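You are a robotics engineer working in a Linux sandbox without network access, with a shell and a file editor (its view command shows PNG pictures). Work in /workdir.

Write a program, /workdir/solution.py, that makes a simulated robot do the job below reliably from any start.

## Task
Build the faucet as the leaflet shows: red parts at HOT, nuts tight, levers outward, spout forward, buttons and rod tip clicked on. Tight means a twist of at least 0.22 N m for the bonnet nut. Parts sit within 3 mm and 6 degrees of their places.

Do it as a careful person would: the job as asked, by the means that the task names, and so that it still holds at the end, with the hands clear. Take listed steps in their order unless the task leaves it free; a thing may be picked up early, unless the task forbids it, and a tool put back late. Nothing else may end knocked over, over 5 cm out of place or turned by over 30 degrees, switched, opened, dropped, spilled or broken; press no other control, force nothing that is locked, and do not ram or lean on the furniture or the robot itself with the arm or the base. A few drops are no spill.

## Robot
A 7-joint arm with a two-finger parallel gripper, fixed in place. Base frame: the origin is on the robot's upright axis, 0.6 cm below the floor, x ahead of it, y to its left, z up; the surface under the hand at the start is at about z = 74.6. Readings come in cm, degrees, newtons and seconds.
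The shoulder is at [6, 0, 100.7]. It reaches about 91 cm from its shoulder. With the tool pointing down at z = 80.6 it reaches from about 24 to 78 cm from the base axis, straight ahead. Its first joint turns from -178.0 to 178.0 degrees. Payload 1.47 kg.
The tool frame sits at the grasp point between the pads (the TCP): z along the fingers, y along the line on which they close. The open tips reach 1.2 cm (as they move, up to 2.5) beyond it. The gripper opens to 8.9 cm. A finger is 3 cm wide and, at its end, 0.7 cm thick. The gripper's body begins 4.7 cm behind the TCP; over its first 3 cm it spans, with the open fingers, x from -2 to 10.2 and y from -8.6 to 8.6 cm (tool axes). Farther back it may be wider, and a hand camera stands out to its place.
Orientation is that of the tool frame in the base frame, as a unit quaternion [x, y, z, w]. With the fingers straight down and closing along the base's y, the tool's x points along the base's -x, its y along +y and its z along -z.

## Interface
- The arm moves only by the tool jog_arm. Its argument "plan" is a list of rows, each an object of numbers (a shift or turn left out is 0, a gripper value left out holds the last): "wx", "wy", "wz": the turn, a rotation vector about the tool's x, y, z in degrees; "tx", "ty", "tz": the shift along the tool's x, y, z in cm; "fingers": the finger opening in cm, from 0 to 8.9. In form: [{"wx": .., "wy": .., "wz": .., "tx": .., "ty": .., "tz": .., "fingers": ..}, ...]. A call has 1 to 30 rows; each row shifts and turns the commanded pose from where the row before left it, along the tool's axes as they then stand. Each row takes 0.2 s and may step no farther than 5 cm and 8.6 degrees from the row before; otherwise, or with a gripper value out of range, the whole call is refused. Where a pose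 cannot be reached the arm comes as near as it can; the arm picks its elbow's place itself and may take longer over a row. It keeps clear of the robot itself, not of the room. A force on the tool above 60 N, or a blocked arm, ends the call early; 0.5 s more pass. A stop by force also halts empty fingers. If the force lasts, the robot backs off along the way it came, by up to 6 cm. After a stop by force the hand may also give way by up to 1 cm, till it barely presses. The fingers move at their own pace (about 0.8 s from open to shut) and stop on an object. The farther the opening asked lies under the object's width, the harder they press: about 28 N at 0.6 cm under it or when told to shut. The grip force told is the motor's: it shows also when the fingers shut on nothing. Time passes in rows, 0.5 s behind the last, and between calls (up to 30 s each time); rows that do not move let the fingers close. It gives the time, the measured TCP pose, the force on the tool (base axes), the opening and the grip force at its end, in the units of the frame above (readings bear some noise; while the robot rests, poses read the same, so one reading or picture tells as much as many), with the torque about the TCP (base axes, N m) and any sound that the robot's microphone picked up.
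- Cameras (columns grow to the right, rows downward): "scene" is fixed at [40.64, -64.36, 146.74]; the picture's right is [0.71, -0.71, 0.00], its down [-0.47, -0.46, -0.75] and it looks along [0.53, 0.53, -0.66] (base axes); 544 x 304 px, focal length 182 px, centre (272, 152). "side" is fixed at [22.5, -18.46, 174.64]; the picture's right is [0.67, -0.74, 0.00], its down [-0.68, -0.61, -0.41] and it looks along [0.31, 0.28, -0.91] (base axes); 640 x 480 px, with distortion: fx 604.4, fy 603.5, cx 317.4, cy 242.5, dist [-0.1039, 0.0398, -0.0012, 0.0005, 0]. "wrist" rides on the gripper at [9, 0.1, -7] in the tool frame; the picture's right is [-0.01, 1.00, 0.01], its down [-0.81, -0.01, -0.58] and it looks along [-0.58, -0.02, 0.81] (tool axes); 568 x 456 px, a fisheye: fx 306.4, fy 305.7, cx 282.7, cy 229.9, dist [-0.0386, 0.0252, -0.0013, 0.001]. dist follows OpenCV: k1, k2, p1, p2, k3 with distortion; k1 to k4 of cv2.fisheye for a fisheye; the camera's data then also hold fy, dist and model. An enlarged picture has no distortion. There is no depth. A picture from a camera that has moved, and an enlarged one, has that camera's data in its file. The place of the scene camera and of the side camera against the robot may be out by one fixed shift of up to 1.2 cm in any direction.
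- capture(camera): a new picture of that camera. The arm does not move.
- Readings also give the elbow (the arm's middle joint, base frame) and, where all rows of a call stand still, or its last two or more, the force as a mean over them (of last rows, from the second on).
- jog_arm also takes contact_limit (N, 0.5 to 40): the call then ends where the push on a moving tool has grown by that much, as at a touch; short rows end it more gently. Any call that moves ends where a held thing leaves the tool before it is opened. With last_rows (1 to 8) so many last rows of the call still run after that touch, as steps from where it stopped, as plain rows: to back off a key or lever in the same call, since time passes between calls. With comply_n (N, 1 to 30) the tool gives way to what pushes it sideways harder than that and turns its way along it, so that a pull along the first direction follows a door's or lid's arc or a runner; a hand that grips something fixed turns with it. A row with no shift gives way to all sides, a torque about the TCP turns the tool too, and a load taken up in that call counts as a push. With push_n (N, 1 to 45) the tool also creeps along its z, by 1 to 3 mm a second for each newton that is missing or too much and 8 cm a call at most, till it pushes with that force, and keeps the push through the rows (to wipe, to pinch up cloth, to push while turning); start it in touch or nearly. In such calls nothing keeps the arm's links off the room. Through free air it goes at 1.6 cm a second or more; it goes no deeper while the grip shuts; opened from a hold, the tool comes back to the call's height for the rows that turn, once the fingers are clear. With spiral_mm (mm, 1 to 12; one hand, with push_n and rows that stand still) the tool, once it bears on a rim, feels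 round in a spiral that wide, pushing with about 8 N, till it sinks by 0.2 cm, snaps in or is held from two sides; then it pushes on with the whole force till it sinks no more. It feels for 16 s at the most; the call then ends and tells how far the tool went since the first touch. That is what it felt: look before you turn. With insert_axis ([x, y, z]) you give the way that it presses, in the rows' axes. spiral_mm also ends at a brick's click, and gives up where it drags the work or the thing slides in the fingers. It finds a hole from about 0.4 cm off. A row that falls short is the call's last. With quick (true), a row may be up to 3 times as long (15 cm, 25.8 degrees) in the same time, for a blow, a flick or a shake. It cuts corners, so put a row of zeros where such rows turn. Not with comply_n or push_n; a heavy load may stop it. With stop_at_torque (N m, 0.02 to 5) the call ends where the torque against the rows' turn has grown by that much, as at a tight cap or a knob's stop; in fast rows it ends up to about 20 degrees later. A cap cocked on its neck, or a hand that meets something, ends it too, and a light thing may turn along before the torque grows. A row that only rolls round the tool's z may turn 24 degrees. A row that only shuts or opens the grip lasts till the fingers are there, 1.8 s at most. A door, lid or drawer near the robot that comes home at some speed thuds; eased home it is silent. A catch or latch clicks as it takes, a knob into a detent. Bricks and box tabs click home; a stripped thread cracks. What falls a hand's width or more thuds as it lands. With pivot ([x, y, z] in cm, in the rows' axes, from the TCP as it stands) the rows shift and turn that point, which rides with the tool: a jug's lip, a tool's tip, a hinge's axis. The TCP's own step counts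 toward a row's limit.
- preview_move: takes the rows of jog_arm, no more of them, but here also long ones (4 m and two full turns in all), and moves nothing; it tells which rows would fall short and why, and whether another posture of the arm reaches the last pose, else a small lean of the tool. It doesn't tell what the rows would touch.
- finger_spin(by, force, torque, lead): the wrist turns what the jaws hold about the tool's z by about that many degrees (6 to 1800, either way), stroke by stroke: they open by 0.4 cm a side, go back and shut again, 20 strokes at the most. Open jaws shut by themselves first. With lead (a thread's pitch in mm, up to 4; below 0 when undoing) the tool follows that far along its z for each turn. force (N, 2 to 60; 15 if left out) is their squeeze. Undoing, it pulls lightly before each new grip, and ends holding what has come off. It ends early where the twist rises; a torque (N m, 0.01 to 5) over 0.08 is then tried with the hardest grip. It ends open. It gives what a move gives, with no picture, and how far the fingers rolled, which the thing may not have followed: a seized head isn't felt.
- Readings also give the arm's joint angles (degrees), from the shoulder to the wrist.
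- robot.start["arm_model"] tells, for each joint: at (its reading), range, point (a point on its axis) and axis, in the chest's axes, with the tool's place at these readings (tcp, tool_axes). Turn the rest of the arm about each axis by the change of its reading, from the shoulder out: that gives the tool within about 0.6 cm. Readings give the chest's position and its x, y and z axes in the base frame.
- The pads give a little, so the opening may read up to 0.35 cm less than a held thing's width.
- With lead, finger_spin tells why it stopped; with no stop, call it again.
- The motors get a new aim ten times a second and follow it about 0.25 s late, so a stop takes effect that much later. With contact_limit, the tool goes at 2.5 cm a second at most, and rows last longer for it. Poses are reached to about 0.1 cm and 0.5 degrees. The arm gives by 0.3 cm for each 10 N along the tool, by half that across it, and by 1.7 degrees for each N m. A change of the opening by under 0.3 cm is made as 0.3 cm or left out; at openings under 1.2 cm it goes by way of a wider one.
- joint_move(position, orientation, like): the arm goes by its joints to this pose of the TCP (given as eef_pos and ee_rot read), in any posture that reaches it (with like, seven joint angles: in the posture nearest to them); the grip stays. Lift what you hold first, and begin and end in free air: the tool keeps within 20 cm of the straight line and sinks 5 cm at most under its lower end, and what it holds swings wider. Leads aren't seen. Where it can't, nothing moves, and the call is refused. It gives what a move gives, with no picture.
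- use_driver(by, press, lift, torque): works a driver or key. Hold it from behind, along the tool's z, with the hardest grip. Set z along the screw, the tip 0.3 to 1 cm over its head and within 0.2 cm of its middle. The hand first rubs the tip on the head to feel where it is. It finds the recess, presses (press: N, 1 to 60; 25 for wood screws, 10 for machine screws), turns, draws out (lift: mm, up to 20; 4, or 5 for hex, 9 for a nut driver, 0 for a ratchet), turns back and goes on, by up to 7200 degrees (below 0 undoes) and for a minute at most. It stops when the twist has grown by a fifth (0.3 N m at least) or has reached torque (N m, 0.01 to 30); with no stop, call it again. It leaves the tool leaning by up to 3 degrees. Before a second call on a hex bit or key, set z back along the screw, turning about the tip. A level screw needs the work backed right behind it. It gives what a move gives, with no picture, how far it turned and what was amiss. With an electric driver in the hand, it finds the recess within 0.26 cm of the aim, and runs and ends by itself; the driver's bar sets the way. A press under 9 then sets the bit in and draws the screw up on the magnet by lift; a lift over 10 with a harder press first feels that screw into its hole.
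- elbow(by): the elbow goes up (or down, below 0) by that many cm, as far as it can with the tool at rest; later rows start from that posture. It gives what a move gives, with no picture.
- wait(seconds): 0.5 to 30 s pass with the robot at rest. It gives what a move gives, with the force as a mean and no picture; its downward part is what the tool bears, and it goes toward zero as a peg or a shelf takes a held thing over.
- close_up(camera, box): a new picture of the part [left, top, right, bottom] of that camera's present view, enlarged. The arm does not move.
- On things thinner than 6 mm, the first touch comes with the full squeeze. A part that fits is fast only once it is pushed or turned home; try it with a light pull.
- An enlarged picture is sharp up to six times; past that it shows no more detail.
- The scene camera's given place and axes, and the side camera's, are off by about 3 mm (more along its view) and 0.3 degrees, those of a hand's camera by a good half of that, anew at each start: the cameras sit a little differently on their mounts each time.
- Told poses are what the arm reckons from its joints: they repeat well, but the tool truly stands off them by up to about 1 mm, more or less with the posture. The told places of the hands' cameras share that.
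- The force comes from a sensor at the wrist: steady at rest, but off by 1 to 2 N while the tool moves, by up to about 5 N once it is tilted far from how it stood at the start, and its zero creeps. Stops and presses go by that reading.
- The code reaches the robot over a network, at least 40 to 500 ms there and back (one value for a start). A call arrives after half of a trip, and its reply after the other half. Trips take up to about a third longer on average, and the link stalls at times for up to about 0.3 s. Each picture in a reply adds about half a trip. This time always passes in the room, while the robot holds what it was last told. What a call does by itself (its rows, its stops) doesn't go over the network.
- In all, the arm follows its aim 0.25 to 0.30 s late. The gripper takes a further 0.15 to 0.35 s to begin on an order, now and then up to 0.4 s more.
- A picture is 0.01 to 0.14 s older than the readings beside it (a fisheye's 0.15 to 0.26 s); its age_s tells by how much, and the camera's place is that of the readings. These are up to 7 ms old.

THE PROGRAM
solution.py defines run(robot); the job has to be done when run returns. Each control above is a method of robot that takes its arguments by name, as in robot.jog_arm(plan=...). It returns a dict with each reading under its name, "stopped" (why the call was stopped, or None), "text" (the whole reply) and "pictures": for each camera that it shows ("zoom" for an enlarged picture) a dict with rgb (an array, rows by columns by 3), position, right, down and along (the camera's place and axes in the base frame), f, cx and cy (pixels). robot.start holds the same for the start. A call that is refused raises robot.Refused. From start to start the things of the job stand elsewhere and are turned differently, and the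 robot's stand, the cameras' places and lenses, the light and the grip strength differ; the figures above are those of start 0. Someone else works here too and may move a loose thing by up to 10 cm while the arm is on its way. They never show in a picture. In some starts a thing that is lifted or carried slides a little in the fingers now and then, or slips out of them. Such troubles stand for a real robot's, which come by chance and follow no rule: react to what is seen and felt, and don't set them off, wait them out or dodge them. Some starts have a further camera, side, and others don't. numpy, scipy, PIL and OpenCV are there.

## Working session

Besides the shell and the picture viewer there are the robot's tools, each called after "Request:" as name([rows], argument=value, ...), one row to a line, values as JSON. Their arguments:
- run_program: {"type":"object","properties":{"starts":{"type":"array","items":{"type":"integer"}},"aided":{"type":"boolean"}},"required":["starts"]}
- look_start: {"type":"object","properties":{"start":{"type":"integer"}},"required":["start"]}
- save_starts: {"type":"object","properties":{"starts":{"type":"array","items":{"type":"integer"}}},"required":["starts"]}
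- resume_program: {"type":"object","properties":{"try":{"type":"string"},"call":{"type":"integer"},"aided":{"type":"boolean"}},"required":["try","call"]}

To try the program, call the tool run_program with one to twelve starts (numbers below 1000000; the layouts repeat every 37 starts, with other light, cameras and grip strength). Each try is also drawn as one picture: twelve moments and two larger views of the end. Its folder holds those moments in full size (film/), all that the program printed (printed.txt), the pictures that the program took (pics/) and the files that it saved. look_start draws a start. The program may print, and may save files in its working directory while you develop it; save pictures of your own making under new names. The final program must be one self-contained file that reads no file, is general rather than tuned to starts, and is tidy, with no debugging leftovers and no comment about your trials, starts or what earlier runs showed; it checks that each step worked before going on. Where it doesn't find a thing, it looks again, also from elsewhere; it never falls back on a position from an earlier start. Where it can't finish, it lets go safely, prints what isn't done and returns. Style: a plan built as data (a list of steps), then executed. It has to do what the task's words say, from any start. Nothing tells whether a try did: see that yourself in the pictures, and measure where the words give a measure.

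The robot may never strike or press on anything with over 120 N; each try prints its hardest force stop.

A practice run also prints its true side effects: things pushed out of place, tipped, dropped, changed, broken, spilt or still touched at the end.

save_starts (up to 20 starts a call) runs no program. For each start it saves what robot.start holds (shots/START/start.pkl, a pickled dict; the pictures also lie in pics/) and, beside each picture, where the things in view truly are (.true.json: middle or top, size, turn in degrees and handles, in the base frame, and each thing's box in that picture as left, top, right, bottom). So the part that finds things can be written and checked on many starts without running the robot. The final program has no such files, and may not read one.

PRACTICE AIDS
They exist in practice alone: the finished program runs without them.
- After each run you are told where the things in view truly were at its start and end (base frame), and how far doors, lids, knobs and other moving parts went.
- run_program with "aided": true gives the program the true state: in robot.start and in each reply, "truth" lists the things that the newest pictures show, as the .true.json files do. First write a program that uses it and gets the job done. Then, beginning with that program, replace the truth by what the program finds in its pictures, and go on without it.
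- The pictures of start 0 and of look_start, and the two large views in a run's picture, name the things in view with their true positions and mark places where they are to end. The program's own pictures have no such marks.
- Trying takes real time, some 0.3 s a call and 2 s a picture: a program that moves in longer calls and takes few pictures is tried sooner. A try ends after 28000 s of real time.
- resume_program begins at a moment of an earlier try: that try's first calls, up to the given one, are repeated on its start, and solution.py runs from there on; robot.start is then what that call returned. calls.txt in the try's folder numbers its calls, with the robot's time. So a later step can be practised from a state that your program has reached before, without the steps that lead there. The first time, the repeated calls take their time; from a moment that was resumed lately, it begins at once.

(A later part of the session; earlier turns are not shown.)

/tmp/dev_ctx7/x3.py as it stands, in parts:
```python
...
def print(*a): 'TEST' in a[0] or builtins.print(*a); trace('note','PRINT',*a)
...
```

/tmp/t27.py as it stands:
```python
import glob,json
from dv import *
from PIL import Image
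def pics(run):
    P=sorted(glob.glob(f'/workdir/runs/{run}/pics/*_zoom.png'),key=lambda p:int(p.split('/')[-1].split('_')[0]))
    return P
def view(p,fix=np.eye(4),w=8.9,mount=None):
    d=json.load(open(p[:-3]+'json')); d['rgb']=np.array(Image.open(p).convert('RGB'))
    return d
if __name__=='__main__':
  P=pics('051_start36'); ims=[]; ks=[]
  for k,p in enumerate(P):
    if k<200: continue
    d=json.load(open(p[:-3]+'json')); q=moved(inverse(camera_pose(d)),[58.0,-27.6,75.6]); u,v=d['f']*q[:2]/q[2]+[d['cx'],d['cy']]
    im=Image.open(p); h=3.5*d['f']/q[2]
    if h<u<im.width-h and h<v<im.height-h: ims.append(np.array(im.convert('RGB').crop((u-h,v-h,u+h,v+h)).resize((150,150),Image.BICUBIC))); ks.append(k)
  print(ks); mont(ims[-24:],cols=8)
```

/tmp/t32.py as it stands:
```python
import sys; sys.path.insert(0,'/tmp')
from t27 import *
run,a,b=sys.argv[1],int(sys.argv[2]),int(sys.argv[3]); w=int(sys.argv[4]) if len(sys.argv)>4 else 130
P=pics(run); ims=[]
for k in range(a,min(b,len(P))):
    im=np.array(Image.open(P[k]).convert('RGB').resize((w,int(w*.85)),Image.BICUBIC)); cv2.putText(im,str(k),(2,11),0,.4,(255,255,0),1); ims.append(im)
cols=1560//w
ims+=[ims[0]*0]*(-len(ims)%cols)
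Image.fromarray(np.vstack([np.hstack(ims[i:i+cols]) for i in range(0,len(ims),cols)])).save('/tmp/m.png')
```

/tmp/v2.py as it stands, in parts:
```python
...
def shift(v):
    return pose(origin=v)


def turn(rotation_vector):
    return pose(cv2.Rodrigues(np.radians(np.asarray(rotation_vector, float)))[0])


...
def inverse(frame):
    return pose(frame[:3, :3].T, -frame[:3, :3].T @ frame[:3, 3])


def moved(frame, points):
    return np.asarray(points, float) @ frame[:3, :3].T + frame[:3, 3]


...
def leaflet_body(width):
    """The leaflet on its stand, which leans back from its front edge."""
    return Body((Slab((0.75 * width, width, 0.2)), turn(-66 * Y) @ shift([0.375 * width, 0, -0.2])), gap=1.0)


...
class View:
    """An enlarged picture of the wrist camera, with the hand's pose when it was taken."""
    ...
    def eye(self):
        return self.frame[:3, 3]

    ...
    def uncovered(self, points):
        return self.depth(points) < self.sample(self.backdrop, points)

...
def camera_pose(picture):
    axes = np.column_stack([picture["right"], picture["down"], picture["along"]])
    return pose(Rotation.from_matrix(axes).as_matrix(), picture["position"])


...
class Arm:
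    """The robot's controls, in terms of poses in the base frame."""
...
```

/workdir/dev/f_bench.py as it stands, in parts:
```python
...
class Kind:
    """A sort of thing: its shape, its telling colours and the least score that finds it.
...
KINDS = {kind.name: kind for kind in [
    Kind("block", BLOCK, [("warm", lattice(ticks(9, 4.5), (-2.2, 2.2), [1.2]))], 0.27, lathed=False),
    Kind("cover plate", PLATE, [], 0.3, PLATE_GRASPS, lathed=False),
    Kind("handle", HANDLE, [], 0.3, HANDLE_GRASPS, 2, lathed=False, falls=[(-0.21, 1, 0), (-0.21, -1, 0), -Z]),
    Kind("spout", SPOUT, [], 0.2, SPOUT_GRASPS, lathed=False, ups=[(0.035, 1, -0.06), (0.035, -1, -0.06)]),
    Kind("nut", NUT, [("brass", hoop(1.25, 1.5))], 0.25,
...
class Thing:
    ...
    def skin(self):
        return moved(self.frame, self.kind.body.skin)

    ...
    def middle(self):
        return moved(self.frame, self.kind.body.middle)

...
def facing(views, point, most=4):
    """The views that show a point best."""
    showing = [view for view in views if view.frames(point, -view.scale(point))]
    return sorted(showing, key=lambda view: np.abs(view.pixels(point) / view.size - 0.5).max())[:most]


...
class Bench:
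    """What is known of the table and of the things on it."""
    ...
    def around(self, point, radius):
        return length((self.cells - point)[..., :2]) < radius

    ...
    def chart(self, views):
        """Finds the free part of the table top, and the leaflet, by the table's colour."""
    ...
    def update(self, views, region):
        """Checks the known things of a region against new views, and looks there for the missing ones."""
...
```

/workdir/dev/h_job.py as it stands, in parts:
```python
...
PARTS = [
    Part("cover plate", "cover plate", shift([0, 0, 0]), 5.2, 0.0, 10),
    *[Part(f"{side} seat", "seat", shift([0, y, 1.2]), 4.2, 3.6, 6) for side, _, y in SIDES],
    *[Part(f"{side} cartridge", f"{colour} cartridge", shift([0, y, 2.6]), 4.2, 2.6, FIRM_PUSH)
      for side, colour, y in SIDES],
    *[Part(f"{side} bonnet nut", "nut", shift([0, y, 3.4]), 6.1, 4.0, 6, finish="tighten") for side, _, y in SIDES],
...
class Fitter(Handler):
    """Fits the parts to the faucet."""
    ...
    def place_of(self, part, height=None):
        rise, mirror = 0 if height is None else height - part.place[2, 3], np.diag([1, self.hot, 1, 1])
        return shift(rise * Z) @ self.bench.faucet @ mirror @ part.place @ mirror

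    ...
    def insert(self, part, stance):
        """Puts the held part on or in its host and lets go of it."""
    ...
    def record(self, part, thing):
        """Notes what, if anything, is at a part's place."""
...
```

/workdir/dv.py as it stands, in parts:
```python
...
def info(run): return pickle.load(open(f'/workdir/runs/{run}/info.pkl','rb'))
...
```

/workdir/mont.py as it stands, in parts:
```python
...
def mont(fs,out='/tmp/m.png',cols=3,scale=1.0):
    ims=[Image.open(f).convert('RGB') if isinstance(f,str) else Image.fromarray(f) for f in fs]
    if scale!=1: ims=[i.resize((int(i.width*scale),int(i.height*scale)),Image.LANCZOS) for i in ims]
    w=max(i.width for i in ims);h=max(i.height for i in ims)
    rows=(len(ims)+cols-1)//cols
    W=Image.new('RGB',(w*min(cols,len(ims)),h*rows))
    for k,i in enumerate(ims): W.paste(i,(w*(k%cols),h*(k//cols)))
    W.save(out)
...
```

Request:
run_program(starts=[36,33,62,63,64,65])

```text
start 36: the program ran to its end; ended at 5594 s after 4238 calls; force stops 0; side effects: none; picture: runs/052_start36/film.png
truly, at the start (base frame, cm): cover plate middle [51.3, -1.9, 75.6], turned -94.0 degrees; valve seat middle [80.5, 18.2, 75.4], turned 65.0 degrees; hot cartridge middle [71.5, -3.2, 77.1], turned -173.0 degrees; faucet handle middle [74.2, 13.4, 77.9], turned -19.0 degrees; valve seat middle [49.2, -28.4, 75.4], turned 112.0 degrees; cold cartridge middle [68.5, -31.4, 78.3], turned -50.0 degrees; faucet handle middle [84.7, 28.6, 77.9], turned -31.0 degrees; spout ring middle [55.7, -15.6, 75.2], turned 88.0 degrees; spout middle [61.9, -41.0, 76.0], turned 106.0 degrees; lift rod middle [69.0, -34.5, 79.5], turned 39.0 degrees; bonnet nut middle [60.0, 19.0, 75.5], turned -7.0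 degrees; hot index button middle [65.6, 26.1, 75.5], turned -69.0 degrees; bonnet nut middle [53.3, -27.2, 75.5], turned -37.0 degrees; cold index button middle [75.1, -8.3, 75.5], turned -44.0 degrees; lift rod tip middle [50.5, -24.2, 75.6], turned -110.0 degrees
truly, at the end (base frame, cm): cover plate middle [64.2, -4.2, 78.6], turned -92.0 degrees; valve seat middle [63.7, 1.0, 79.6], turned 37.0 degrees; hot cartridge middle [63.8, 1.0, 82.7], turned -176.0 degrees; faucet handle middle [65.9, 38.5, 76.3], turned -58.0 degrees; valve seat middle [63.3, -9.2, 79.6], turned 100.0 degrees; cold cartridge middle [63.3, -9.2, 82.7], turned 23.0 degrees; faucet handle middle [60.4, -28.9, 77.9], turned -30.0 degrees; spout ring middle [55.7, -15.6, 75.2], turned 88.0 degrees; spout middle [56.2, 40.3, 76.2], turned 25.0 degrees; lift rod middle [90.8, -25.7, 75.0], turned 1.0 degrees; bonnet nut middle [63.7, 1.0, 81.9], turned -85.0 degrees; hot index button middle [65.6, 26.1, 75.5], turned -69.0 degrees; bonnet nut middle [63.3, -9.2, 81.9], turned -42.0 degrees; cold index button middle [75.1, -8.3, 75.5], turned -44.0 degrees; lift rod tip middle [50.5, -24.2, 75.6], turned -110.0 degrees
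lift rod: the part slipped out of the fingers
while backing off: the part slipped out of the fingers
lift rod: the rod is no longer where it was
lift rod: the rod is no longer where it was
lift rod: the rod is no longer where it was
lift rod: the rod is no longer where it was
lift rod: the rod is no longer where it was
lift rod: the rod is no longer where it was
lift rod: the rod is no longer where it was
lift rod: the rod is no longer where it was
lift rod: the rod is no longer where it was
lift rod: the rod is no longer where it was
lift rod: the rod is no longer where it was
lift rod: the rod is no longer where it was
lift rod: the rod is no longer where it was
lift rod: the fingers can't get at the rod
lift rod: the handle is no longer where it was
lift rod: the rod is no longer where it was
lift rod: the rod is no longer where it was
lift rod: the rod is no longer where it was
lift rod: the rod is no longer where it was
Stopped: the lift rod could not be fitted.
Not done: fit the lift rod; fit the rod tip; fit the spout ring; fit the spout; fit the HOT handle; fit the COLD handle; fit the HOT button; fit the COLD button; check that the rod tip still stands right; check that the spout still stands right; check that the HOT handle still stands right; check that the COLD handle still stands right.

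start 33: the program ran to its end; ended at 1796 s after 1374 calls; force stops 0; side effects: none; picture: runs/052_start33/film.png
truly, at the start (base frame, cm): cover plate middle [40.7, 29.3, 75.8], turned -44.0 degrees; valve seat middle [63.2, 10.5, 75.6], turned 35.0 degrees; hot cartridge middle [66.2, 5.8, 77.2], turned -36.0 degrees; faucet handle middle [49.1, 68.1, 78.0], turned 73.0 degrees; valve seat middle [44.5, 46.2, 75.6], turned 76.0 degrees; cold cartridge middle [83.3, 17.8, 75.9], turned 53.0 degrees; faucet handle middle [38.6, 57.0, 78.0], turned 130.0 degrees; spout ring middle [74.2, 37.6, 75.3], turned -143.0 degrees; spout middle [74.3, 3.9, 76.8], turned 121.0 degrees; lift rod middle [69.5, 17.0, 79.7], turned -95.0 degrees; bonnet nut middle [22.9, 52.8, 75.7], turned -57.0 degrees; hot index button middle [31.1, 43.6, 75.7], turned 50.0 degrees; bonnet nut middle [34.7, 49.3, 75.7], turned -66.0 degrees; cold index button middle [58.0, 0.8, 75.7], turned -88.0 degrees; lift rod tip middle [56.2, 20.1, 75.8], turned 57.0 degrees; parts block middle [68.1, 17.0, 76.7], turned -57.0 degrees
truly, at the end (base frame, cm): cover plate middle [54.2, 35.5, 78.8], turned -50.0 degrees; valve seat middle [57.0, 31.2, 79.8], turned 57.0 degrees; hot cartridge middle [50.4, 39.1, 82.9], turned 4.0 degrees; faucet handle middle [58.7, 29.3, 82.9], turned -47.0 degrees; valve seat middle [50.4, 39.0, 79.8], turned 30.0 degrees; cold cartridge middle [56.9, 31.3, 82.9], turned 48.0 degrees; faucet handle middle [48.8, 41.0, 82.9], turned 130.0 degrees; spout ring middle [53.7, 35.1, 80.1], turned -134.0 degrees; spout middle [50.5, 32.7, 86.7], turned -52.0 degrees; lift rod middle [55.6, 36.8, 81.5], turned -69.0 degrees; bonnet nut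 middle [56.9, 31.2, 82.1], turned -67.0 degrees; hot index button middle [50.4, 39.1, 86.2], turned 74.0 degrees; bonnet nut middle [50.4, 39.1, 82.1], turned -58.0 degrees; cold index button middle [56.9, 31.2, 86.2], turned -78.0 degrees; lift rod tip middle [55.6, 36.8, 85.0], turned 96.0 degrees; parts block middle [68.0, 17.0, 76.7], turned -57.0 degrees
The faucet is built.

start 62: the program ran to its end; ended at 1637 s after 1308 calls; force stops 0; side effects: none; picture: runs/052_start62/film.png
truly, at the start (base frame, cm): cover plate middle [32.2, 6.0, 74.0], turned -100.0 degrees; valve seat middle [46.3, 17.9, 73.8], turned -159.0 degrees; hot cartridge middle [36.9, -6.9, 75.5], turned 114.0 degrees; faucet handle middle [52.3, 43.1, 76.2], turned -25.0 degrees; valve seat middle [54.2, 0.3, 73.8], turned 37.0 degrees; cold cartridge middle [55.0, 16.3, 75.5], turned 156.0 degrees; faucet handle middle [60.2, 30.9, 76.2], turned -54.0 degrees; spout ring middle [35.3, -12.7, 73.5], turned -100.0 degrees; spout middle [68.8, -21.6, 74.4], turned -16.0 degrees; lift rod middle [58.5, -22.6, 77.9], turned -49.0 degrees; bonnet nut middle [38.1, 16.7, 73.9], turned -115.0 degrees; hot index button middle [36.2, 29.4, 73.9], turned -53.0 degrees; bonnet nut middle [44.2, -11.4, 73.9], turned 132.0 degrees; cold index button middle [31.5, -11.2, 73.9], turned -132.0 degrees; lift rod tip middle [52.1, -5.2, 74.0], turned -177.0 degrees
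truly, at the end (base frame, cm): cover plate middle [44.7, 5.3, 77.0], turned -83.0 degrees; valve seat middle [43.5, 10.2, 78.0], turned 135.0 degrees; hot cartridge middle [43.5, 10.2, 81.1], turned 151.0 degrees; faucet handle middle [45.0, -2.4, 81.1], turned -83.0 degrees; valve seat middle [44.7, 0.0, 78.0], turned 41.0 degrees; cold cartridge middle [44.7, 0.1, 81.1], turned 148.0 degrees; faucet handle middle [43.2, 12.8, 81.1], turned 97.0 degrees; spout ring middle [44.1, 5.1, 78.3], turned -64.0 degrees; spout middle [40.1, 4.7, 84.9], turned -83.0 degrees; lift rod middle [46.7, 5.4, 79.7], turned -12.0 degrees; bonnet nut middle [43.5, 10.2, 80.3], turned 176.0 degrees; hot index button middle [43.5, 10.3, 84.4], turned -46.0 degrees; bonnet nut middle [44.7, 0.1, 80.3], turned 118.0 degrees; cold index button middle [44.7, 0.0, 84.4], turned -142.0 degrees; lift rod tip middle [46.7, 5.4, 83.2], turned -95.0 degrees; parts block middle [57.7, -18.7, 75.0], turned -66.0 degrees
The faucet is built.

start 63: the program ran to its end; ended at 1842 s after 1299 calls; force stops 0; side effects: none; picture: runs/052_start63/film.png
truly, at the start (base frame, cm): cover plate middle [24.5, 26.4, 75.9], turned -48.0 degrees; valve seat middle [29.4, 44.1, 75.7], turned 101.0 degrees; hot cartridge middle [46.8, 9.9, 77.4], turned 30.0 degrees; faucet handle middle [37.1, 55.4, 78.2], turned -120.0 degrees; valve seat middle [48.7, 23.5, 75.7], turned 119.0 degrees; cold cartridge middle [64.0, 33.0, 77.4], turned -33.0 degrees; faucet handle middle [42.9, 37.9, 78.2], turned -139.0 degrees; spout ring middle [60.6, 9.6, 75.4], turned 18.0 degrees; spout middle [69.7, 17.1, 76.3], turned 40.0 degrees; lift rod middle [57.1, 26.5, 79.8], turned -40.0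 degrees; bonnet nut middle [22.1, 50.4, 75.8], turned -5.0 degrees; hot index button middle [13.8, 45.8, 75.8], turned 42.0 degrees; bonnet nut middle [36.1, 64.2, 75.8], turned -115.0 degrees; cold index button middle [42.7, 14.7, 75.8], turned -152.0 degrees; lift rod tip middle [40.8, 3.5, 75.9], turned -124.0 degrees
truly, at the end (base frame, cm): cover plate middle [40.3, 32.1, 78.9], turned -50.0 degrees; valve seat middle [43.1, 27.7, 79.9], turned 73.0 degrees; hot cartridge middle [36.6, 35.6, 83.0], turned 69.0 degrees; faucet handle middle [35.1, 37.6, 83.0], turned 128.0 degrees; valve seat middle [36.6, 35.6, 79.9], turned -137.0 degrees; cold cartridge middle [43.2, 27.7, 83.0], turned -23.0 degrees; faucet handle middle [44.8, 25.8, 83.0], turned -49.0 degrees; spout ring middle [39.9, 31.6, 80.3], turned 44.0 degrees; spout middle [36.8, 29.1, 86.8], turned -50.0 degrees; lift rod middle [41.9, 33.3, 81.6], turned -30.0 degrees; bonnet nut middle [36.6, 35.6, 82.2], turned -9.0 degrees; hot index button middle [36.6, 35.6, 86.4], turned 37.0 degrees; bonnet nut middle [43.1, 27.7, 82.2], turned -32.0 degrees; cold index button middle [43.2, 27.7, 86.3], turned -158.0 degrees; lift rod tip middle [41.9, 33.3, 85.1], turned -84.0 degrees; parts block middle [58.2, 29.0, 76.9], turned -70.0 degrees
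HOT seat: the seat is no longer where it was
The faucet is built.

start 64: the program ran to its end; ended at 1951 s after 1344 calls; force stops 0; side effects: none; picture: runs/052_start64/film.png
truly, at the start (base frame, cm): cover plate middle [38.1, 8.0, 74.1], turned -73.0 degrees; valve seat middle [50.1, 31.5, 73.9], turned 91.0 degrees; hot cartridge middle [41.7, -24.6, 75.6], turned -174.0 degrees; faucet handle middle [60.3, 28.5, 76.3], turned 109.0 degrees; valve seat middle [39.6, -8.9, 73.9], turned 66.0 degrees; cold cartridge middle [41.1, -12.0, 75.6], turned -168.0 degrees; faucet handle middle [59.4, 42.1, 76.3], turned -29.0 degrees; spout ring middle [66.2, 10.5, 73.6], turned -72.0 degrees; spout middle [68.0, -32.8, 74.5], turned 60.0 degrees; lift rod middle [64.7, -16.5, 78.0], turned -27.0 degrees; bonnet nut middle [48.5, -18.9, 74.0], turned -178.0 degrees; hot index button middle [44.4, -13.7, 74.0], turned 65.0 degrees; bonnet nut middle [36.6, 44.5, 74.0], turned 36.0 degrees; cold index button middle [40.9, 27.1, 74.0], turned -14.0 degrees; lift rod tip middle [31.2, 10.5, 74.1], turned 28.0 degrees; parts block middle [64.3, -17.0, 75.1], turned -58.0 degrees
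truly, at the end (base frame, cm): cover plate middle [50.6, 11.0, 77.1], turned -84.0 degrees; valve seat middle [49.4, 15.9, 78.1], turned 76.0 degrees; hot cartridge middle [49.4, 16.0, 81.2], turned -124.0 degrees; faucet handle middle [49.2, 18.5, 81.2], turned 95.0 degrees; valve seat middle [50.4, 5.8, 78.1], turned 130.0 degrees; cold cartridge middle [50.5, 5.8, 81.2], turned -148.0 degrees; faucet handle middle [50.7, 3.2, 81.2], turned -85.0 degrees; spout ring middle [49.9, 10.8, 78.4], turned -68.0 degrees; spout middle [45.9, 10.4, 85.0], turned -84.0 degrees; lift rod middle [52.4, 11.1, 79.8], turned -6.0 degrees; bonnet nut middle [50.4, 5.8, 80.4], turned -111.0 degrees; hot index button middle [49.4, 16.0, 84.5], turned 115.0 degrees; bonnet nut middle [49.4, 15.9, 80.4], turned 53.0 degrees; cold index button middle [50.4, 5.7, 84.5], turned -99.0 degrees; lift rod tip middle [52.4, 11.1, 83.3], turned 33.0 degrees; parts block middle [64.3, -17.0, 75.1], turned -58.0 degrees
spout ring: the ring is no longer where it was
The faucet is built.

start 65: the program ran to its end; ended at 2669 s after 1991 calls; force stops 0; side effects: none; picture: runs/052_start65/film.png
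truly, at the start (base frame, cm): cover plate middle [22.4, 40.6, 75.1], turned -44.0 degrees; valve seat middle [17.0, 58.2, 74.9], turned -50.0 degrees; hot cartridge middle [54.7, 3.2, 76.5], turned 39.0 degrees; faucet handle middle [40.6, 60.3, 77.3], turned -163.0 degrees; valve seat middle [49.6, 10.8, 74.9], turned 11.0 degrees; cold cartridge middle [57.7, 44.5, 76.5], turned 172.0 degrees; faucet handle middle [37.4, 69.6, 77.3], turned 38.0 degrees; spout ring middle [12.1, 53.2, 74.6], turned 151.0 degrees; spout middle [72.4, 6.9, 75.5], turned 8.0 degrees; lift rod middle [67.0, 26.8, 79.0], turned -120.0 degrees; bonnet nut middle [41.5, 17.7, 75.0], turned 85.0 degrees; hot index button middle [31.9, 50.2, 75.0], turned 23.0 degrees; bonnet nut middle [48.8, 26.2, 75.0], turned -89.0 degrees; cold index button middle [39.9, 13.7, 75.0], turned 22.0 degrees; lift rod tip middle [39.8, 53.7, 75.1], turned 117.0 degrees; parts block middle [65.4, 31.4, 76.0], turned -80.0 degrees
truly, at the end (base frame, cm): cover plate middle [41.7, 38.9, 78.1], turned -51.0 degrees; valve seat middle [37.9, 42.4, 79.1], turned -69.0 degrees; hot cartridge middle [37.9, 42.5, 82.2], turned 92.0 degrees; faucet handle middle [36.3, 44.5, 82.2], turned 129.0 degrees; valve seat middle [44.4, 34.5, 79.1], turned 31.0 degrees; cold cartridge middle [44.4, 34.5, 82.2], turned 165.0 degrees; faucet handle middle [46.0, 32.6, 82.2], turned -51.0 degrees; spout ring middle [41.2, 38.5, 79.4], turned 101.0 degrees; spout middle [38.0, 35.9, 85.9], turned -51.0 degrees; lift rod middle [43.1, 40.1, 80.8], turned -109.0 degrees; bonnet nut middle [37.9, 42.4, 81.4], turned 123.0 degrees; hot index button middle [37.9, 42.5, 85.5], turned 149.0 degrees; bonnet nut middle [44.3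, 34.5, 81.4], turned -96.0 degrees; cold index button middle [44.4, 34.5, 85.5], turned 16.0 degrees; lift rod tip middle [43.1, 40.1, 84.3], turned 66.0 degrees; parts block middle [65.4, 31.4, 76.0], turned -80.0 degrees
HOT bonnet nut: the nut is no longer where it was
HOT button: the part slipped out of the fingers
HOT button: the red button can't be taken in a way that fits
The faucet is built.
```

```bash
cd /workdir; ls runs/052_start36/pics/*zoom.png | wc -l; ./py /tmp/t32.py 052_start36 84 180
```

```text
778
```

View /tmp/m.png

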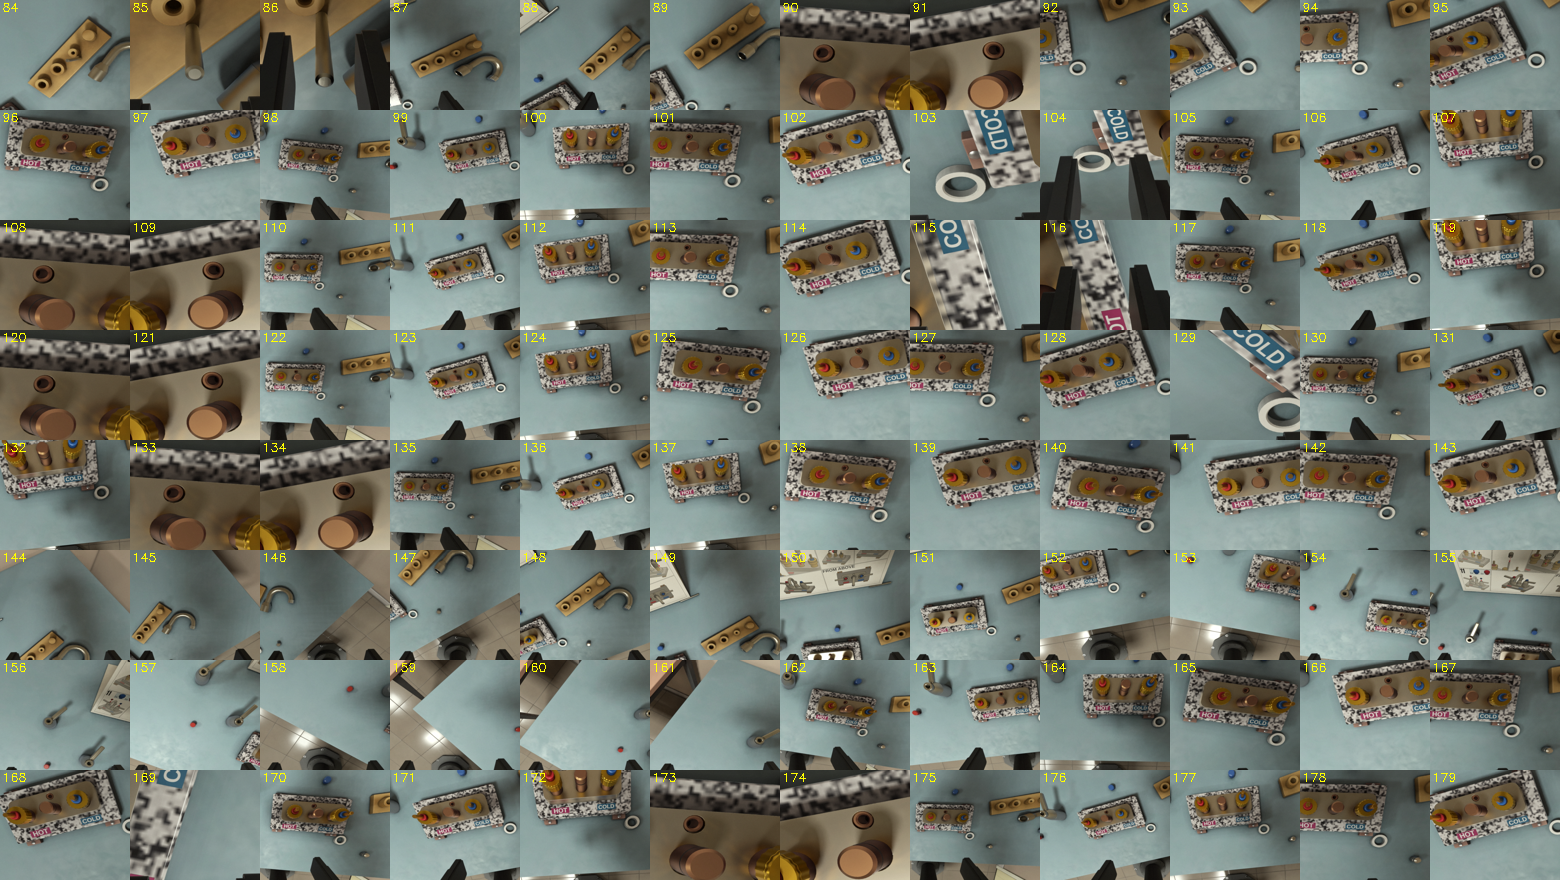

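```bash
cd /workdir && cat > /tmp/t35.py <<'P'
import sys; sys.path.insert(0,'/tmp')
from t27 import *
P=pics(sys.argv[1]); ims=[]
for k in map(int,sys.argv[2:]):
    im=Image.open(P[k]).convert('RGB'); im=np.array(im.resize((500,int(500*im.height/im.width)),Image.BICUBIC)); cv2.putText(im,str(k),(2,14),0,.5,(255,255,0),1); ims.append(im)
mont(ims,cols=3)
P
./py /tmp/t35.py 052_start36 88 149 150 101 102 115; sed -n 1,135p dev/c_view.py; sed -n 245,262p dev/c_view.py
```

```text
# ---------------------------------------------------------------- pictures

HUES = {"red": 355, "blue": 215, "brass": 42}


class View:
    """An enlarged picture of the wrist camera, with the hand's pose when it was taken."""

    SECTORS = 12

    def __init__(self, picture, mount_error, tool, opening):
        self.rgb = np.asarray(picture["rgb"], np.uint8)
        self.told = camera_pose(picture)
        self.frame = self.told @ mount_error
        self.f, self.centre = picture["f"], np.array([picture["cx"] - 0.5, picture["cy"] - 0.5])
        self.size = np.array(self.rgb.shape[1::-1])
        self.tool, self.opening = tool, opening
        self._responses = {}

    @property
    def eye(self):
        return self.frame[:3, 3]

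    def pixels(self, points, to_camera=None):
        p = moved(inverse(self.frame) if to_camera is None else to_camera, points)
        return self.centre + self.f * p[..., :2] / np.maximum(p[..., 2:], 1e-3)

    def on_level(self, pixels, z):
        """Where the rays through these pixels meet a level plane."""
        flat = (np.asarray(pixels, float) - self.centre) / self.f
        rays = flat @ self.frame[:3, :2].T + self.frame[:3, 2]
        return self.eye + rays * (z - self.eye[2]) / np.minimum(rays[..., 2:], -1e-3)

    def scale(self, point):
        """Pixels to the cm at a point."""
        return self.f / max(self.depth(point), 1e-3)

    def frames(self, points, border=3):
        """Which points lie within the picture."""
        uv = self.pixels(points)
        return (uv > border).all(-1) & (uv < self.size - 1 - border).all(-1)

    def past_hand(self, points):
        """Which points are not behind the hand."""
        to_tool = inverse(self.tool)
        eye = moved(to_tool, self.eye)
        rays = moved(to_tool, points) - eye + 1e-9
        boxes = hand_boxes(self.opening)[:SEEN_BOXES] + [[0.03], [-0.03]]
        crossings = (boxes[None] - eye) / rays[:, None, None]
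        enters, leaves = crossings.min(2).max(2), crossings.max(2).min(2)
        return ~((enters < np.minimum(leaves, 1)) & (enters > 0)).any(1)

    def shows(self, points):
        return self.frames(points) & self.past_hand(points)

    def depth(self, points):
        return (points - self.eye) @ self.frame[:3, 2]

    @cached_property
    def backdrop(self):
        """For each pixel, the depth at which the hand or a known thing ends the search for others."""
        depths = np.pad(np.full(self.size[::-1] - 2, 1e3, np.float32), 1)
        for box in hand_boxes(self.opening)[:SEEN_BOXES]:
            corners = moved(self.tool, box_corners(box[None]))
            hull = cv2.convexHull(self.pixels(corners).clip(-2e4, 2e4).astype(np.int32))
            cv2.fillConvexPoly(depths, hull, self.depth(corners).mean())
        return depths

    def cover(self, points, radius):
        """Makes a known thing, given by points on it, a part of the backdrop."""
        points = points[self.frames(points, 0)]
        if len(points):
            columns, rows = np.rint(self.pixels(points)).astype(int).T
            depths = np.full(self.backdrop.shape, 1e3, np.float32)
            np.minimum.at(depths, (rows, columns), self.depth(points) - 0.5)
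            span = 2 * min(int(radius * self.scale(points.mean(0)) + 0.5), 25) + 1
            disc = cv2.getStructuringElement(cv2.MORPH_ELLIPSE, (span, span))
            np.minimum(self.backdrop, cv2.erode(depths, disc), out=self.backdrop)

    def uncovered(self, points):
        return self.depth(points) < self.sample(self.backdrop, points)

    def outline(self, body, frame, screens=(), gap=None):
        """The body's visible edge points (in its own frame), their pixels and their normals."""
        eye = moved(inverse(frame), self.eye)
        points, tangents = body.sketch(eye, gap) if gap else body.edges(eye, body.gap)
        world = moved(frame, points)
        seen = np.full(len(world), True) if gap else self.shows(world)
        for other, place in screens:
            back = inverse(place)
            seen &= ~other.hides(moved(back, world), moved(back, self.eye))
        uv = self.pixels(world[seen])
        along = unit(self.pixels(moved(frame, points[seen] + 0.01 * tangents[seen])) - uv)
        return points[seen], uv, along[:, ::-1] * [-1, 1]

    @property
    def smooth(self):
        return cv2.GaussianBlur(np.float32(self.rgb), (0, 0), 1.1)

    @cached_property
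    def tints(self):
        """For each colour that matters in the job, a map (0 to 255) of where it is."""
        smooth = self.smooth
        hue, saturation, value = cv2.split(cv2.cvtColor(smooth / 255, cv2.COLOR_RGB2HSV))
        strong = ramp(saturation, 0.35, 0.65) * ramp(value, 0.06, 0.14)
        warmth = np.log((smooth[..., 0] + 12) / (smooth[..., 2] + 12))
        tone, grain = np.log(value + 0.08), self.f / 80
        mottle = cv2.GaussianBlur(np.abs(tone - cv2.GaussianBlur(tone, (0, 0), grain)), (0, 0), grain)
        coarse = cv2.resize(np.uint8(255 * value), None, fx=0.7 / grain, fy=0.7 / grain, interpolation=cv2.INTER_AREA)
        lightness = 255 * value / (1.0 + cv2.resize(cv2.medianBlur(coarse, 15), value.shape[::-1]))
        maps = {"warm": ramp(warmth, -0.1, 0.5), "cool": ramp(warmth, 0.1, -0.5),
                "dark": ramp(lightness, 0.8, 0.5) * (1 - strong), "steel": ramp(lightness, 0.3, 0.7) * (1 - strong),
                "pale": ramp(lightness, 0.9, 1.25) * (1 - strong),
                "speckled": ramp(mottle, 0.06, 0.16), "plain": ramp(mottle, 0.16, 0.06),
                **{name: strong * ramp(np.abs(wrapped(hue - middle)), 32, 17) for name, middle in HUES.items()}}
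        return {name: np.uint8(255 * share) for name, share in maps.items()}

    def tint(self, colour, points):
        """How much (0 to 1) of a colour is seen at points in space."""
        return self.sample(self.tints[colour], points) / 255

    @property
    def chroma(self):
        tone = np.log(cv2.blur(self.smooth, (3, 3)) + 8)
        return tone - tone.mean(2, keepdims=True)

    def sample(self, image, points):
        """The values of a map of this picture at points in space; 0 outside of it."""
        uv = np.rint(self.pixels(points)).astype(int)
        inside = np.clip(uv, 0, self.size - 1)
        return (image[inside[..., 1], inside[..., 0]].T * (inside == uv).all(-1).T).T

    @cached_property
    def gradients(self):
        """Colour gradients along the columns and the rows, in hundredths of a just visible edge."""
def scan(views, body, frame, shifts, slack, screens=()):
    """How well the body's edges fit the views for each of many shifts of its pose."""
    total, count = np.zeros(len(shifts)), np.ones(len(shifts))
    for view in views:
        points, _, normals = view.outline(body, frame, screens, max(body.gap, 1.5 * slack))
        wanted = slack * view.scale(moved(frame, body.middle))
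        maps, pitch = view.responses(min((1, 2, 3, 5, 8, 12), key=lambda s: abs(np.log(s / wanted))))
        sectors = np.round(np.arctan2(normals[:, 1], normals[:, 0]) / np.pi * view.SECTORS).astype(int) % view.SECTORS
        local, slides = moved(inverse(view.frame) @ frame, points), shifts @ view.frame[:3, :3]
        x, y, z = slides.T.astype(np.float32)[:, :, None] + local.T.astype(np.float32)[:, None]
        zoom = np.float32(view.f) / np.maximum(z, 1)
        columns, rows = (np.clip(p * zoom + np.float32(c + 0.5), 0, int(n) - 1).astype(np.int32)
                         for p, c, n in zip((x, y), view.centre, view.size))
        seen = z < view.backdrop[rows, columns]
        total += (maps[sectors, rows * seen // pitch, columns * seen // pitch] * seen).sum(1) / 120
        count += seen.sum(1) + 0.4 * len(points) / len(views)
    return total / count
```

View /tmp/m.png

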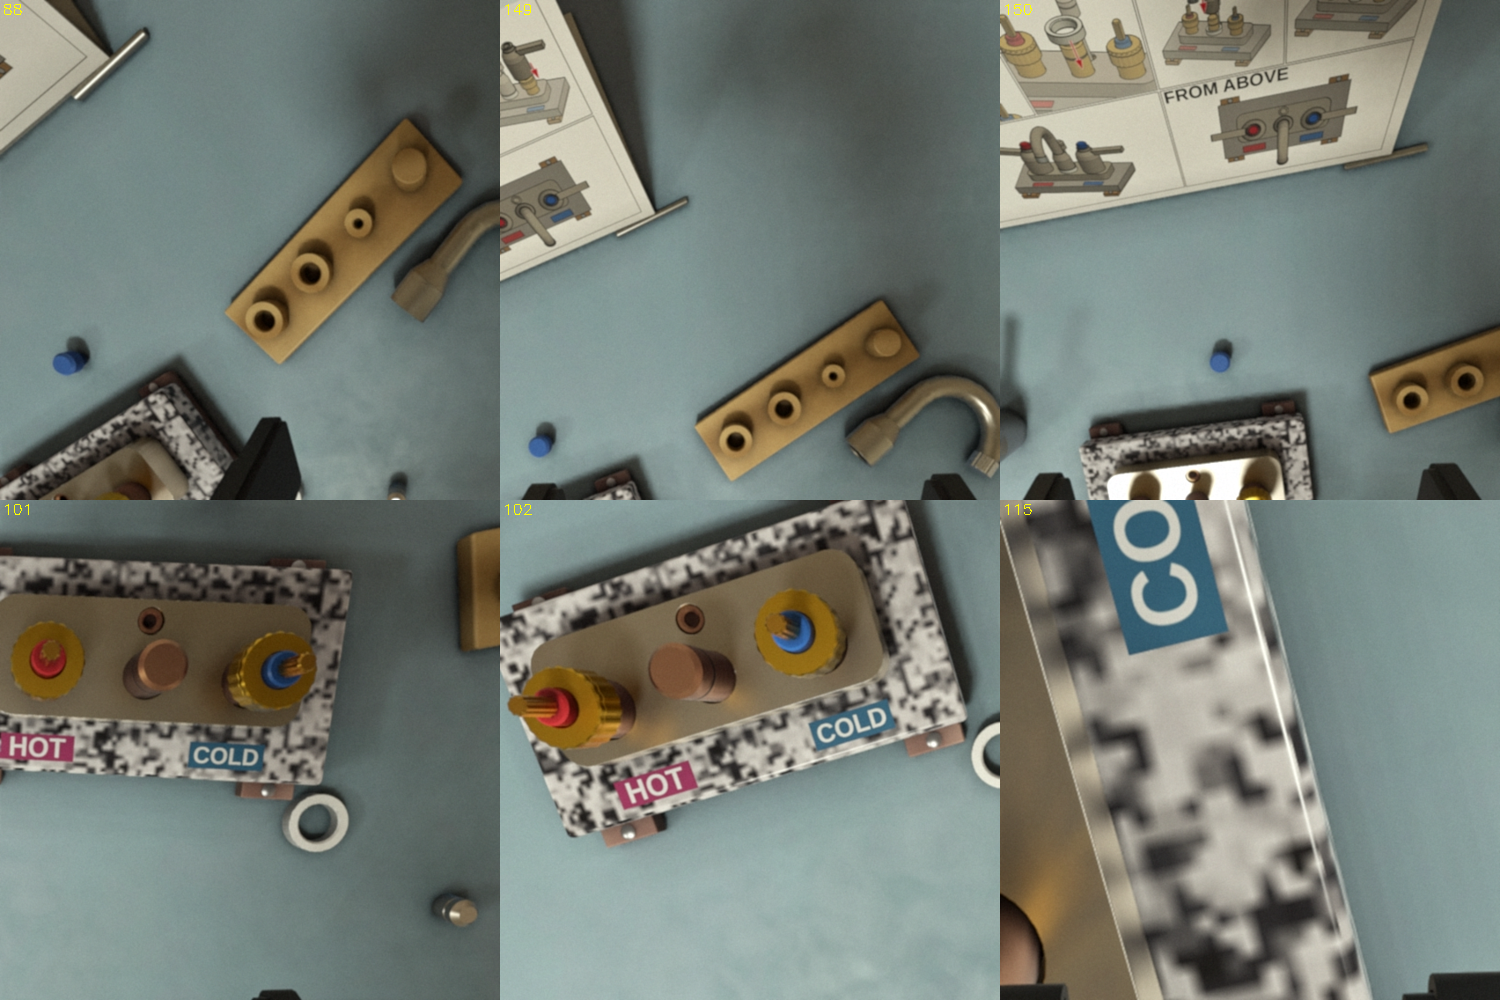

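```bash
cd /workdir && cat > /tmp/t36.py <<'P'
import sys; sys.path.insert(0,'/tmp')
from t27 import *
RUN='052_start36'; P=pics(RUN); R=info('049_start111'); a=Arm(type('S',(),{'start':R['start']})); mount=a.mount
def V(k,w=8.9):
    d=view(P[k]); return View(d,np.eye(4),camera_pose(d)@inverse(mount),w)
F=shift([63.5,-4.12,77.7])@turn(-2.3*Z); rod=KINDS['rod']
def make():
    f=Fitter(a); f.hot=1; b=f.bench=Bench(F)
    try: b.table,leaf,loose=pickle.load(open('/tmp/b36.pkl','rb')); b.fixed+=[Thing(Kind('leaflet',leaflet_body(w)),fr) for fr,w in leaf]; b.loose=[Thing(KINDS[k],fr) for k,fr in loose]; new=False
    except FileNotFoundError: new=True
    for p in PARTS[:7]: f.record(p,Thing(KINDS[p.kind],f.place_of(p)))
    if new:
        vs=[V(k) for k in range(144,162)]; b.chart(vs); b.update(vs,b.table&b.around(a.linkage.shoulder,96))
        b.loose=[t for t in b.loose if t.kind is not rod]
        pickle.dump((b.table,[(t.frame,t.kind.body.solids[0][0].core[1]*2) for t in b.fixed if t.kind.name=='leaflet'],[(t.kind.name,t.frame) for t in b.loose]),open('/tmp/b36.pkl','wb'))
    b.upset.add(rod); return f
_cr=Bench.credible
def cr(self,views,t):
    r=_cr(self,views,t)
    if t.kind is rod: vs=facing(views,t.middle); print('   ',r,moved(inverse(F),t.middle).round(1),t.frame[:3,2].round(1),round(float(t.score),2),'unc',np.round([v.uncovered(t.skin[::9]).mean() for v in vs],2))
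    return r
if __name__=='__main__':
  f=make(); print([(t.kind.name,t.middle.round(0).tolist()) for t in f.bench.loose]); L=[t for t in f.bench.fixed if t.kind.name=='leaflet'][0]
  print('true',moved(inverse(F),[90.8,-25.7,75]),moved(inverse(L.frame),[90.8,-25.7,75]),L.kind.body.solids[0][0].core)
  Bench.credible=cr
  for ks,spot,r in [([87,88,89],[72,-22,75],24),([101,102],[58,-8,77],10),([113,114],[58,-8,77],10),(range(144,162),[6,0,75],96)]:
    b=make().bench; print(ks); b.update([V(k) for k in ks],b.table&b.around(np.array(spot),r))
P
time ./py /tmp/t36.py
```

```text
[('block', [70.0, -32.0, 76.0]), ('handle', [85.0, 29.0, 78.0]), ('handle', [74.0, 13.0, 78.0]), ('spout', [62.0, -41.0, 76.0]), ('ring', [56.0, -16.0, 75.0]), ('red button', [66.0, 26.0, 75.0]), ('blue button', [75.0, -8.0, 75.0]), ('rod tip', [51.0, -24.0, 76.0])]
true [ 28.144 -20.467  -2.7  ] [  0.671 -21.586   0.3  ] [16.506 22.008]
[87, 88, 89]
    False [ -2.9 -11.    0.6] [0. 0. 1.] 0.18 unc [0.68 0.68 0.  ]
    False [  5.1 -10.3   3.6] [0. 0. 1.] 0.19 unc [0.79 0.42 0.16]
    False [  4.8 -10.7   0.6] [0. 0. 1.] 0.15 unc [0.42 0.47 0.42]
    False [ 4.2 -8.1  3.6] [0. 0. 1.] 0.08 unc [0.79 0.21]
    True [-2.6 -7.8  3.9] [-0.1 -0.3  1. ] 0.24 unc [0.79 0.  ]
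    False [ -4.9 -11.1   3.6] [0. 0. 1.] 0.14 unc [0.89 0.53]
    False [  0.4 -32.    0.1] [ 0.2 -0.1  1. ] 0.16 unc [0.53 0.74 0.63]
    False [ 4.8 -7.1  3.6] [0. 0. 1.] 0.12 unc [0.79]
    False [ 12.2 -33.5  -2.7] [ 0.2 -1.   0. ] 0.0 unc [0.11 0.   0.  ]
    False [  4.1 -11.1  -2.8] [ 1. -0.  0.] 0.17 unc [0.42 0.79 0.68]
    False [  0.2 -11.1  -2.7] [-1.  0.  0.] 0.06 unc [0.63 0.16 0.63]
    False [  1.9 -35.1  -2.7] [-0.3  0.9  0. ] 0.0 unc [0.   0.26 0.26]
    False [  4.6 -35.9  -2.7] [ 0.2 -1.   0. ] 0.15 unc [0.74 0.16 0.26]
    False [ -2.3 -11.1  -2.7] [ 1. -0.  0.] -0.0 unc [0.42 0.11 0.47]
    False [ 10.3 -24.8  -2.8] [ 0.1 -1.   0. ] 0.0 unc [0.   0.32 0.  ]
    False [  4.2 -25.4  -2.8] [-0.2  1.   0. ] 0.0 unc [0. 0. 0.]
[101, 102]
    True [-4.7 -3.6  3.3] [ 0.  -0.2  1. ] 0.33 unc [0.68 0.68]
    True [-4.6 -2.6  3.6] [0. 0. 1.] 0.28 unc [0.79 0.79]
    True [-3.1  1.9  3.3] [0.  0.1 1. ] 0.27 unc [0.74 0.74]
    False [-4.7  3.2  3.6] [0. 0. 1.] 0.17 unc [0.79 0.79]
    False [-4.9  1.3  3.6] [0. 0. 1.] 0.23 unc [0.79 0.79]
    False [-4.6 -5.9  3.6] [0. 0. 1.] 0.22 unc [0.79 0.79]
    False [-2.6  4.6  4.5] [-0.  0.  1.] 0.11 unc [0.89 0.89]
    False [-4.7  4.2  3.6] [0. 0. 1.] 0.19 unc [0.79 0.79]
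    False [-1.6  1.2  2.1] [-1.  -0.3  0. ] 0.16 unc [0.32 0.32]
    False [-1.2  2.   2.1] [-1.  -0.1  0. ] 0.13 unc [0.26 0.26]
    False [ 3.8 -4.9  2.1] [0.4 0.9 0. ] 0.13 unc [0.79 0.74]
    False [  0.5 -10.9  -2.7] [-1.   0.1  0. ] 0.0 unc [0.   0.53]
    False [ 3.2 -5.1  2.1] [0.5 0.9 0. ] 0.09 unc [0.42 0.53]
    False [-1.6 -7.4  2.1] [-0.9  0.5  0. ] 0.11 unc [0.74 0.79]
    False [-1.4 -3.   2.1] [-1.   0.1  0. ] 0.12 unc [0.32 0.37]
    False [-1.7 -7.4  2.1] [ 0.9 -0.5  0. ] 0.12 unc [0.74 0.89]
[113, 114]
    True [-4.6 -3.7  3.8] [ 0.  -0.2  1. ] 0.34 unc [0.79 0.79]
    False [-2.8  1.7  3.1] [-0.1  0.3  1. ] 0.15 unc [0.63 0.63]
    True [-4.6 -2.5  3.6] [0. 0. 1.] 0.26 unc [0.79 0.79]
    True [-4.8  2.4  3.7] [-0.   0.1  1. ] 0.35 unc [0.79 0.79]
    False [-4.5 -0.3  3.2] [0.1 0.1 1. ] 0.24 unc [0.68 0.68]
    False [-2.5  5.   3. ] [-0.1  0.1  1. ] 0.0 unc [0.53 0.53]
    False [-4.6 -5.3  3.6] [0. 0. 1.] 0.24 unc [0.79 0.79]
    False [-4.7  4.3  3.6] [0. 0. 1.] 0.21 unc [0.79 0.79]
    False [-1.6  1.2  2.1] [-1.  -0.3  0. ] 0.14 unc [0.32 0.32]
    False [-1.2  2.2  2.1] [-1.  -0.2  0. ] 0.14 unc [0.32 0.26]
    False [-1.5  2.   2.1] [-1.  -0.1  0. ] 0.14 unc [0.37 0.32]
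    False [-1.4 -7.6  2.1] [-0.9  0.5  0. ] 0.1 unc [0.79 0.89]
    False [-1.5 -2.   2.1] [-1.   0.1  0. ] 0.14 unc [0.42 0.32]
    False [ 3.5 -4.8  2.1] [0.5 0.9 0. ] 0.11 unc [0.53 0.42]
    False [-1.4 -7.6  2.1] [ 0.9 -0.5  0. ] 0.1 unc [0.74 0.84]
    False [ 2.5 -4.   2.1] [0.6 0.8 0. ] 0.13 unc [0.21 0.26]
range(144, 162)
    False [  5.7 -10.2   3.6] [-0.2  0.1  1. ] 0.13 unc [1.   1.   1.   0.68]
    False [  5.4 -39.8  -1. ] [-0.  -0.1  1. ] 0.0 unc [1.   0.84 1.   1.  ]
    False [ 3.8 -5.6  3.6] [0. 0. 1.] 0.1 unc [0.74 0.63 0.58 0.58]
    False [4.  6.7 3.6] [0. 0. 1.] 0.08 unc [0.79 0.74 0.74 0.63]
    False [-2.1 -7.5  3.6] [0. 0. 1.] 0.17 unc [0.74 0.63 0.74 0.42]
    False [ 3.8 -4.5  5. ] [-0.   0.2  1. ] 0.17 unc [0.89 0.89 0.84 0.58]
    False [ 3.1 -7.8  3.6] [0. 0. 1.] 0.13 unc [0.68 0.68 0.68 0.37]
    False [-4.  -3.2  3.6] [0.2 0.2 1. ] 0.23 unc [0.79 0.79 0.79 0.68]
    False [ 12.3 -33.3  -2.7] [ 0.2 -1.   0. ] 0.0 unc [0.32 0.16 0.11 0.11]
    False [  3.7 -23.4  -2.7] [-0.2  1.   0. ] 0.0 unc [0. 0. 0. 0.]
    False [ 11.8 -30.8  -2.7] [ 0.2 -1.   0. ] 0.0 unc [0.32 0.11 0.21 0.11]
    True [  9.3 -38.   -2.8] [-1.  -0.2  0. ] 0.27 unc [0.53 0.21 0.47 0.16]
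    False [  9.5 -20.8  -2.7] [ 0.2 -1.   0. ] 0.0 unc [0.11 0.37 0.37 0.11]
    False [ 7.4 -6.  -2.8] [0.1 1.  0. ] 0.15 unc [0.47 0.63 0.63 0.47]
    False [  1.8 -34.4  -2.7] [-0.4  0.9  0. ] 0.19 unc [0.05 0.21 0.   0.37]
    False [ 11.5 -29.3  -2.7] [ 0.2 -1.   0. ] 0.0 unc [0.11 0.47 0.21 0.11]
    True [  9.3 -38.   -2.8] [-1.  -0.2  0. ] 0.27 unc [0.53 0.21 0.47 0.16]
real	0m59.852s
user	0m59.830s
sys	0m0.592s
```

```bash
cd /workdir; ls runs/052_start65/pics/*zoom.png | wc -l; ./py /tmp/t32.py 052_start65 158 254
```

```text
259
```

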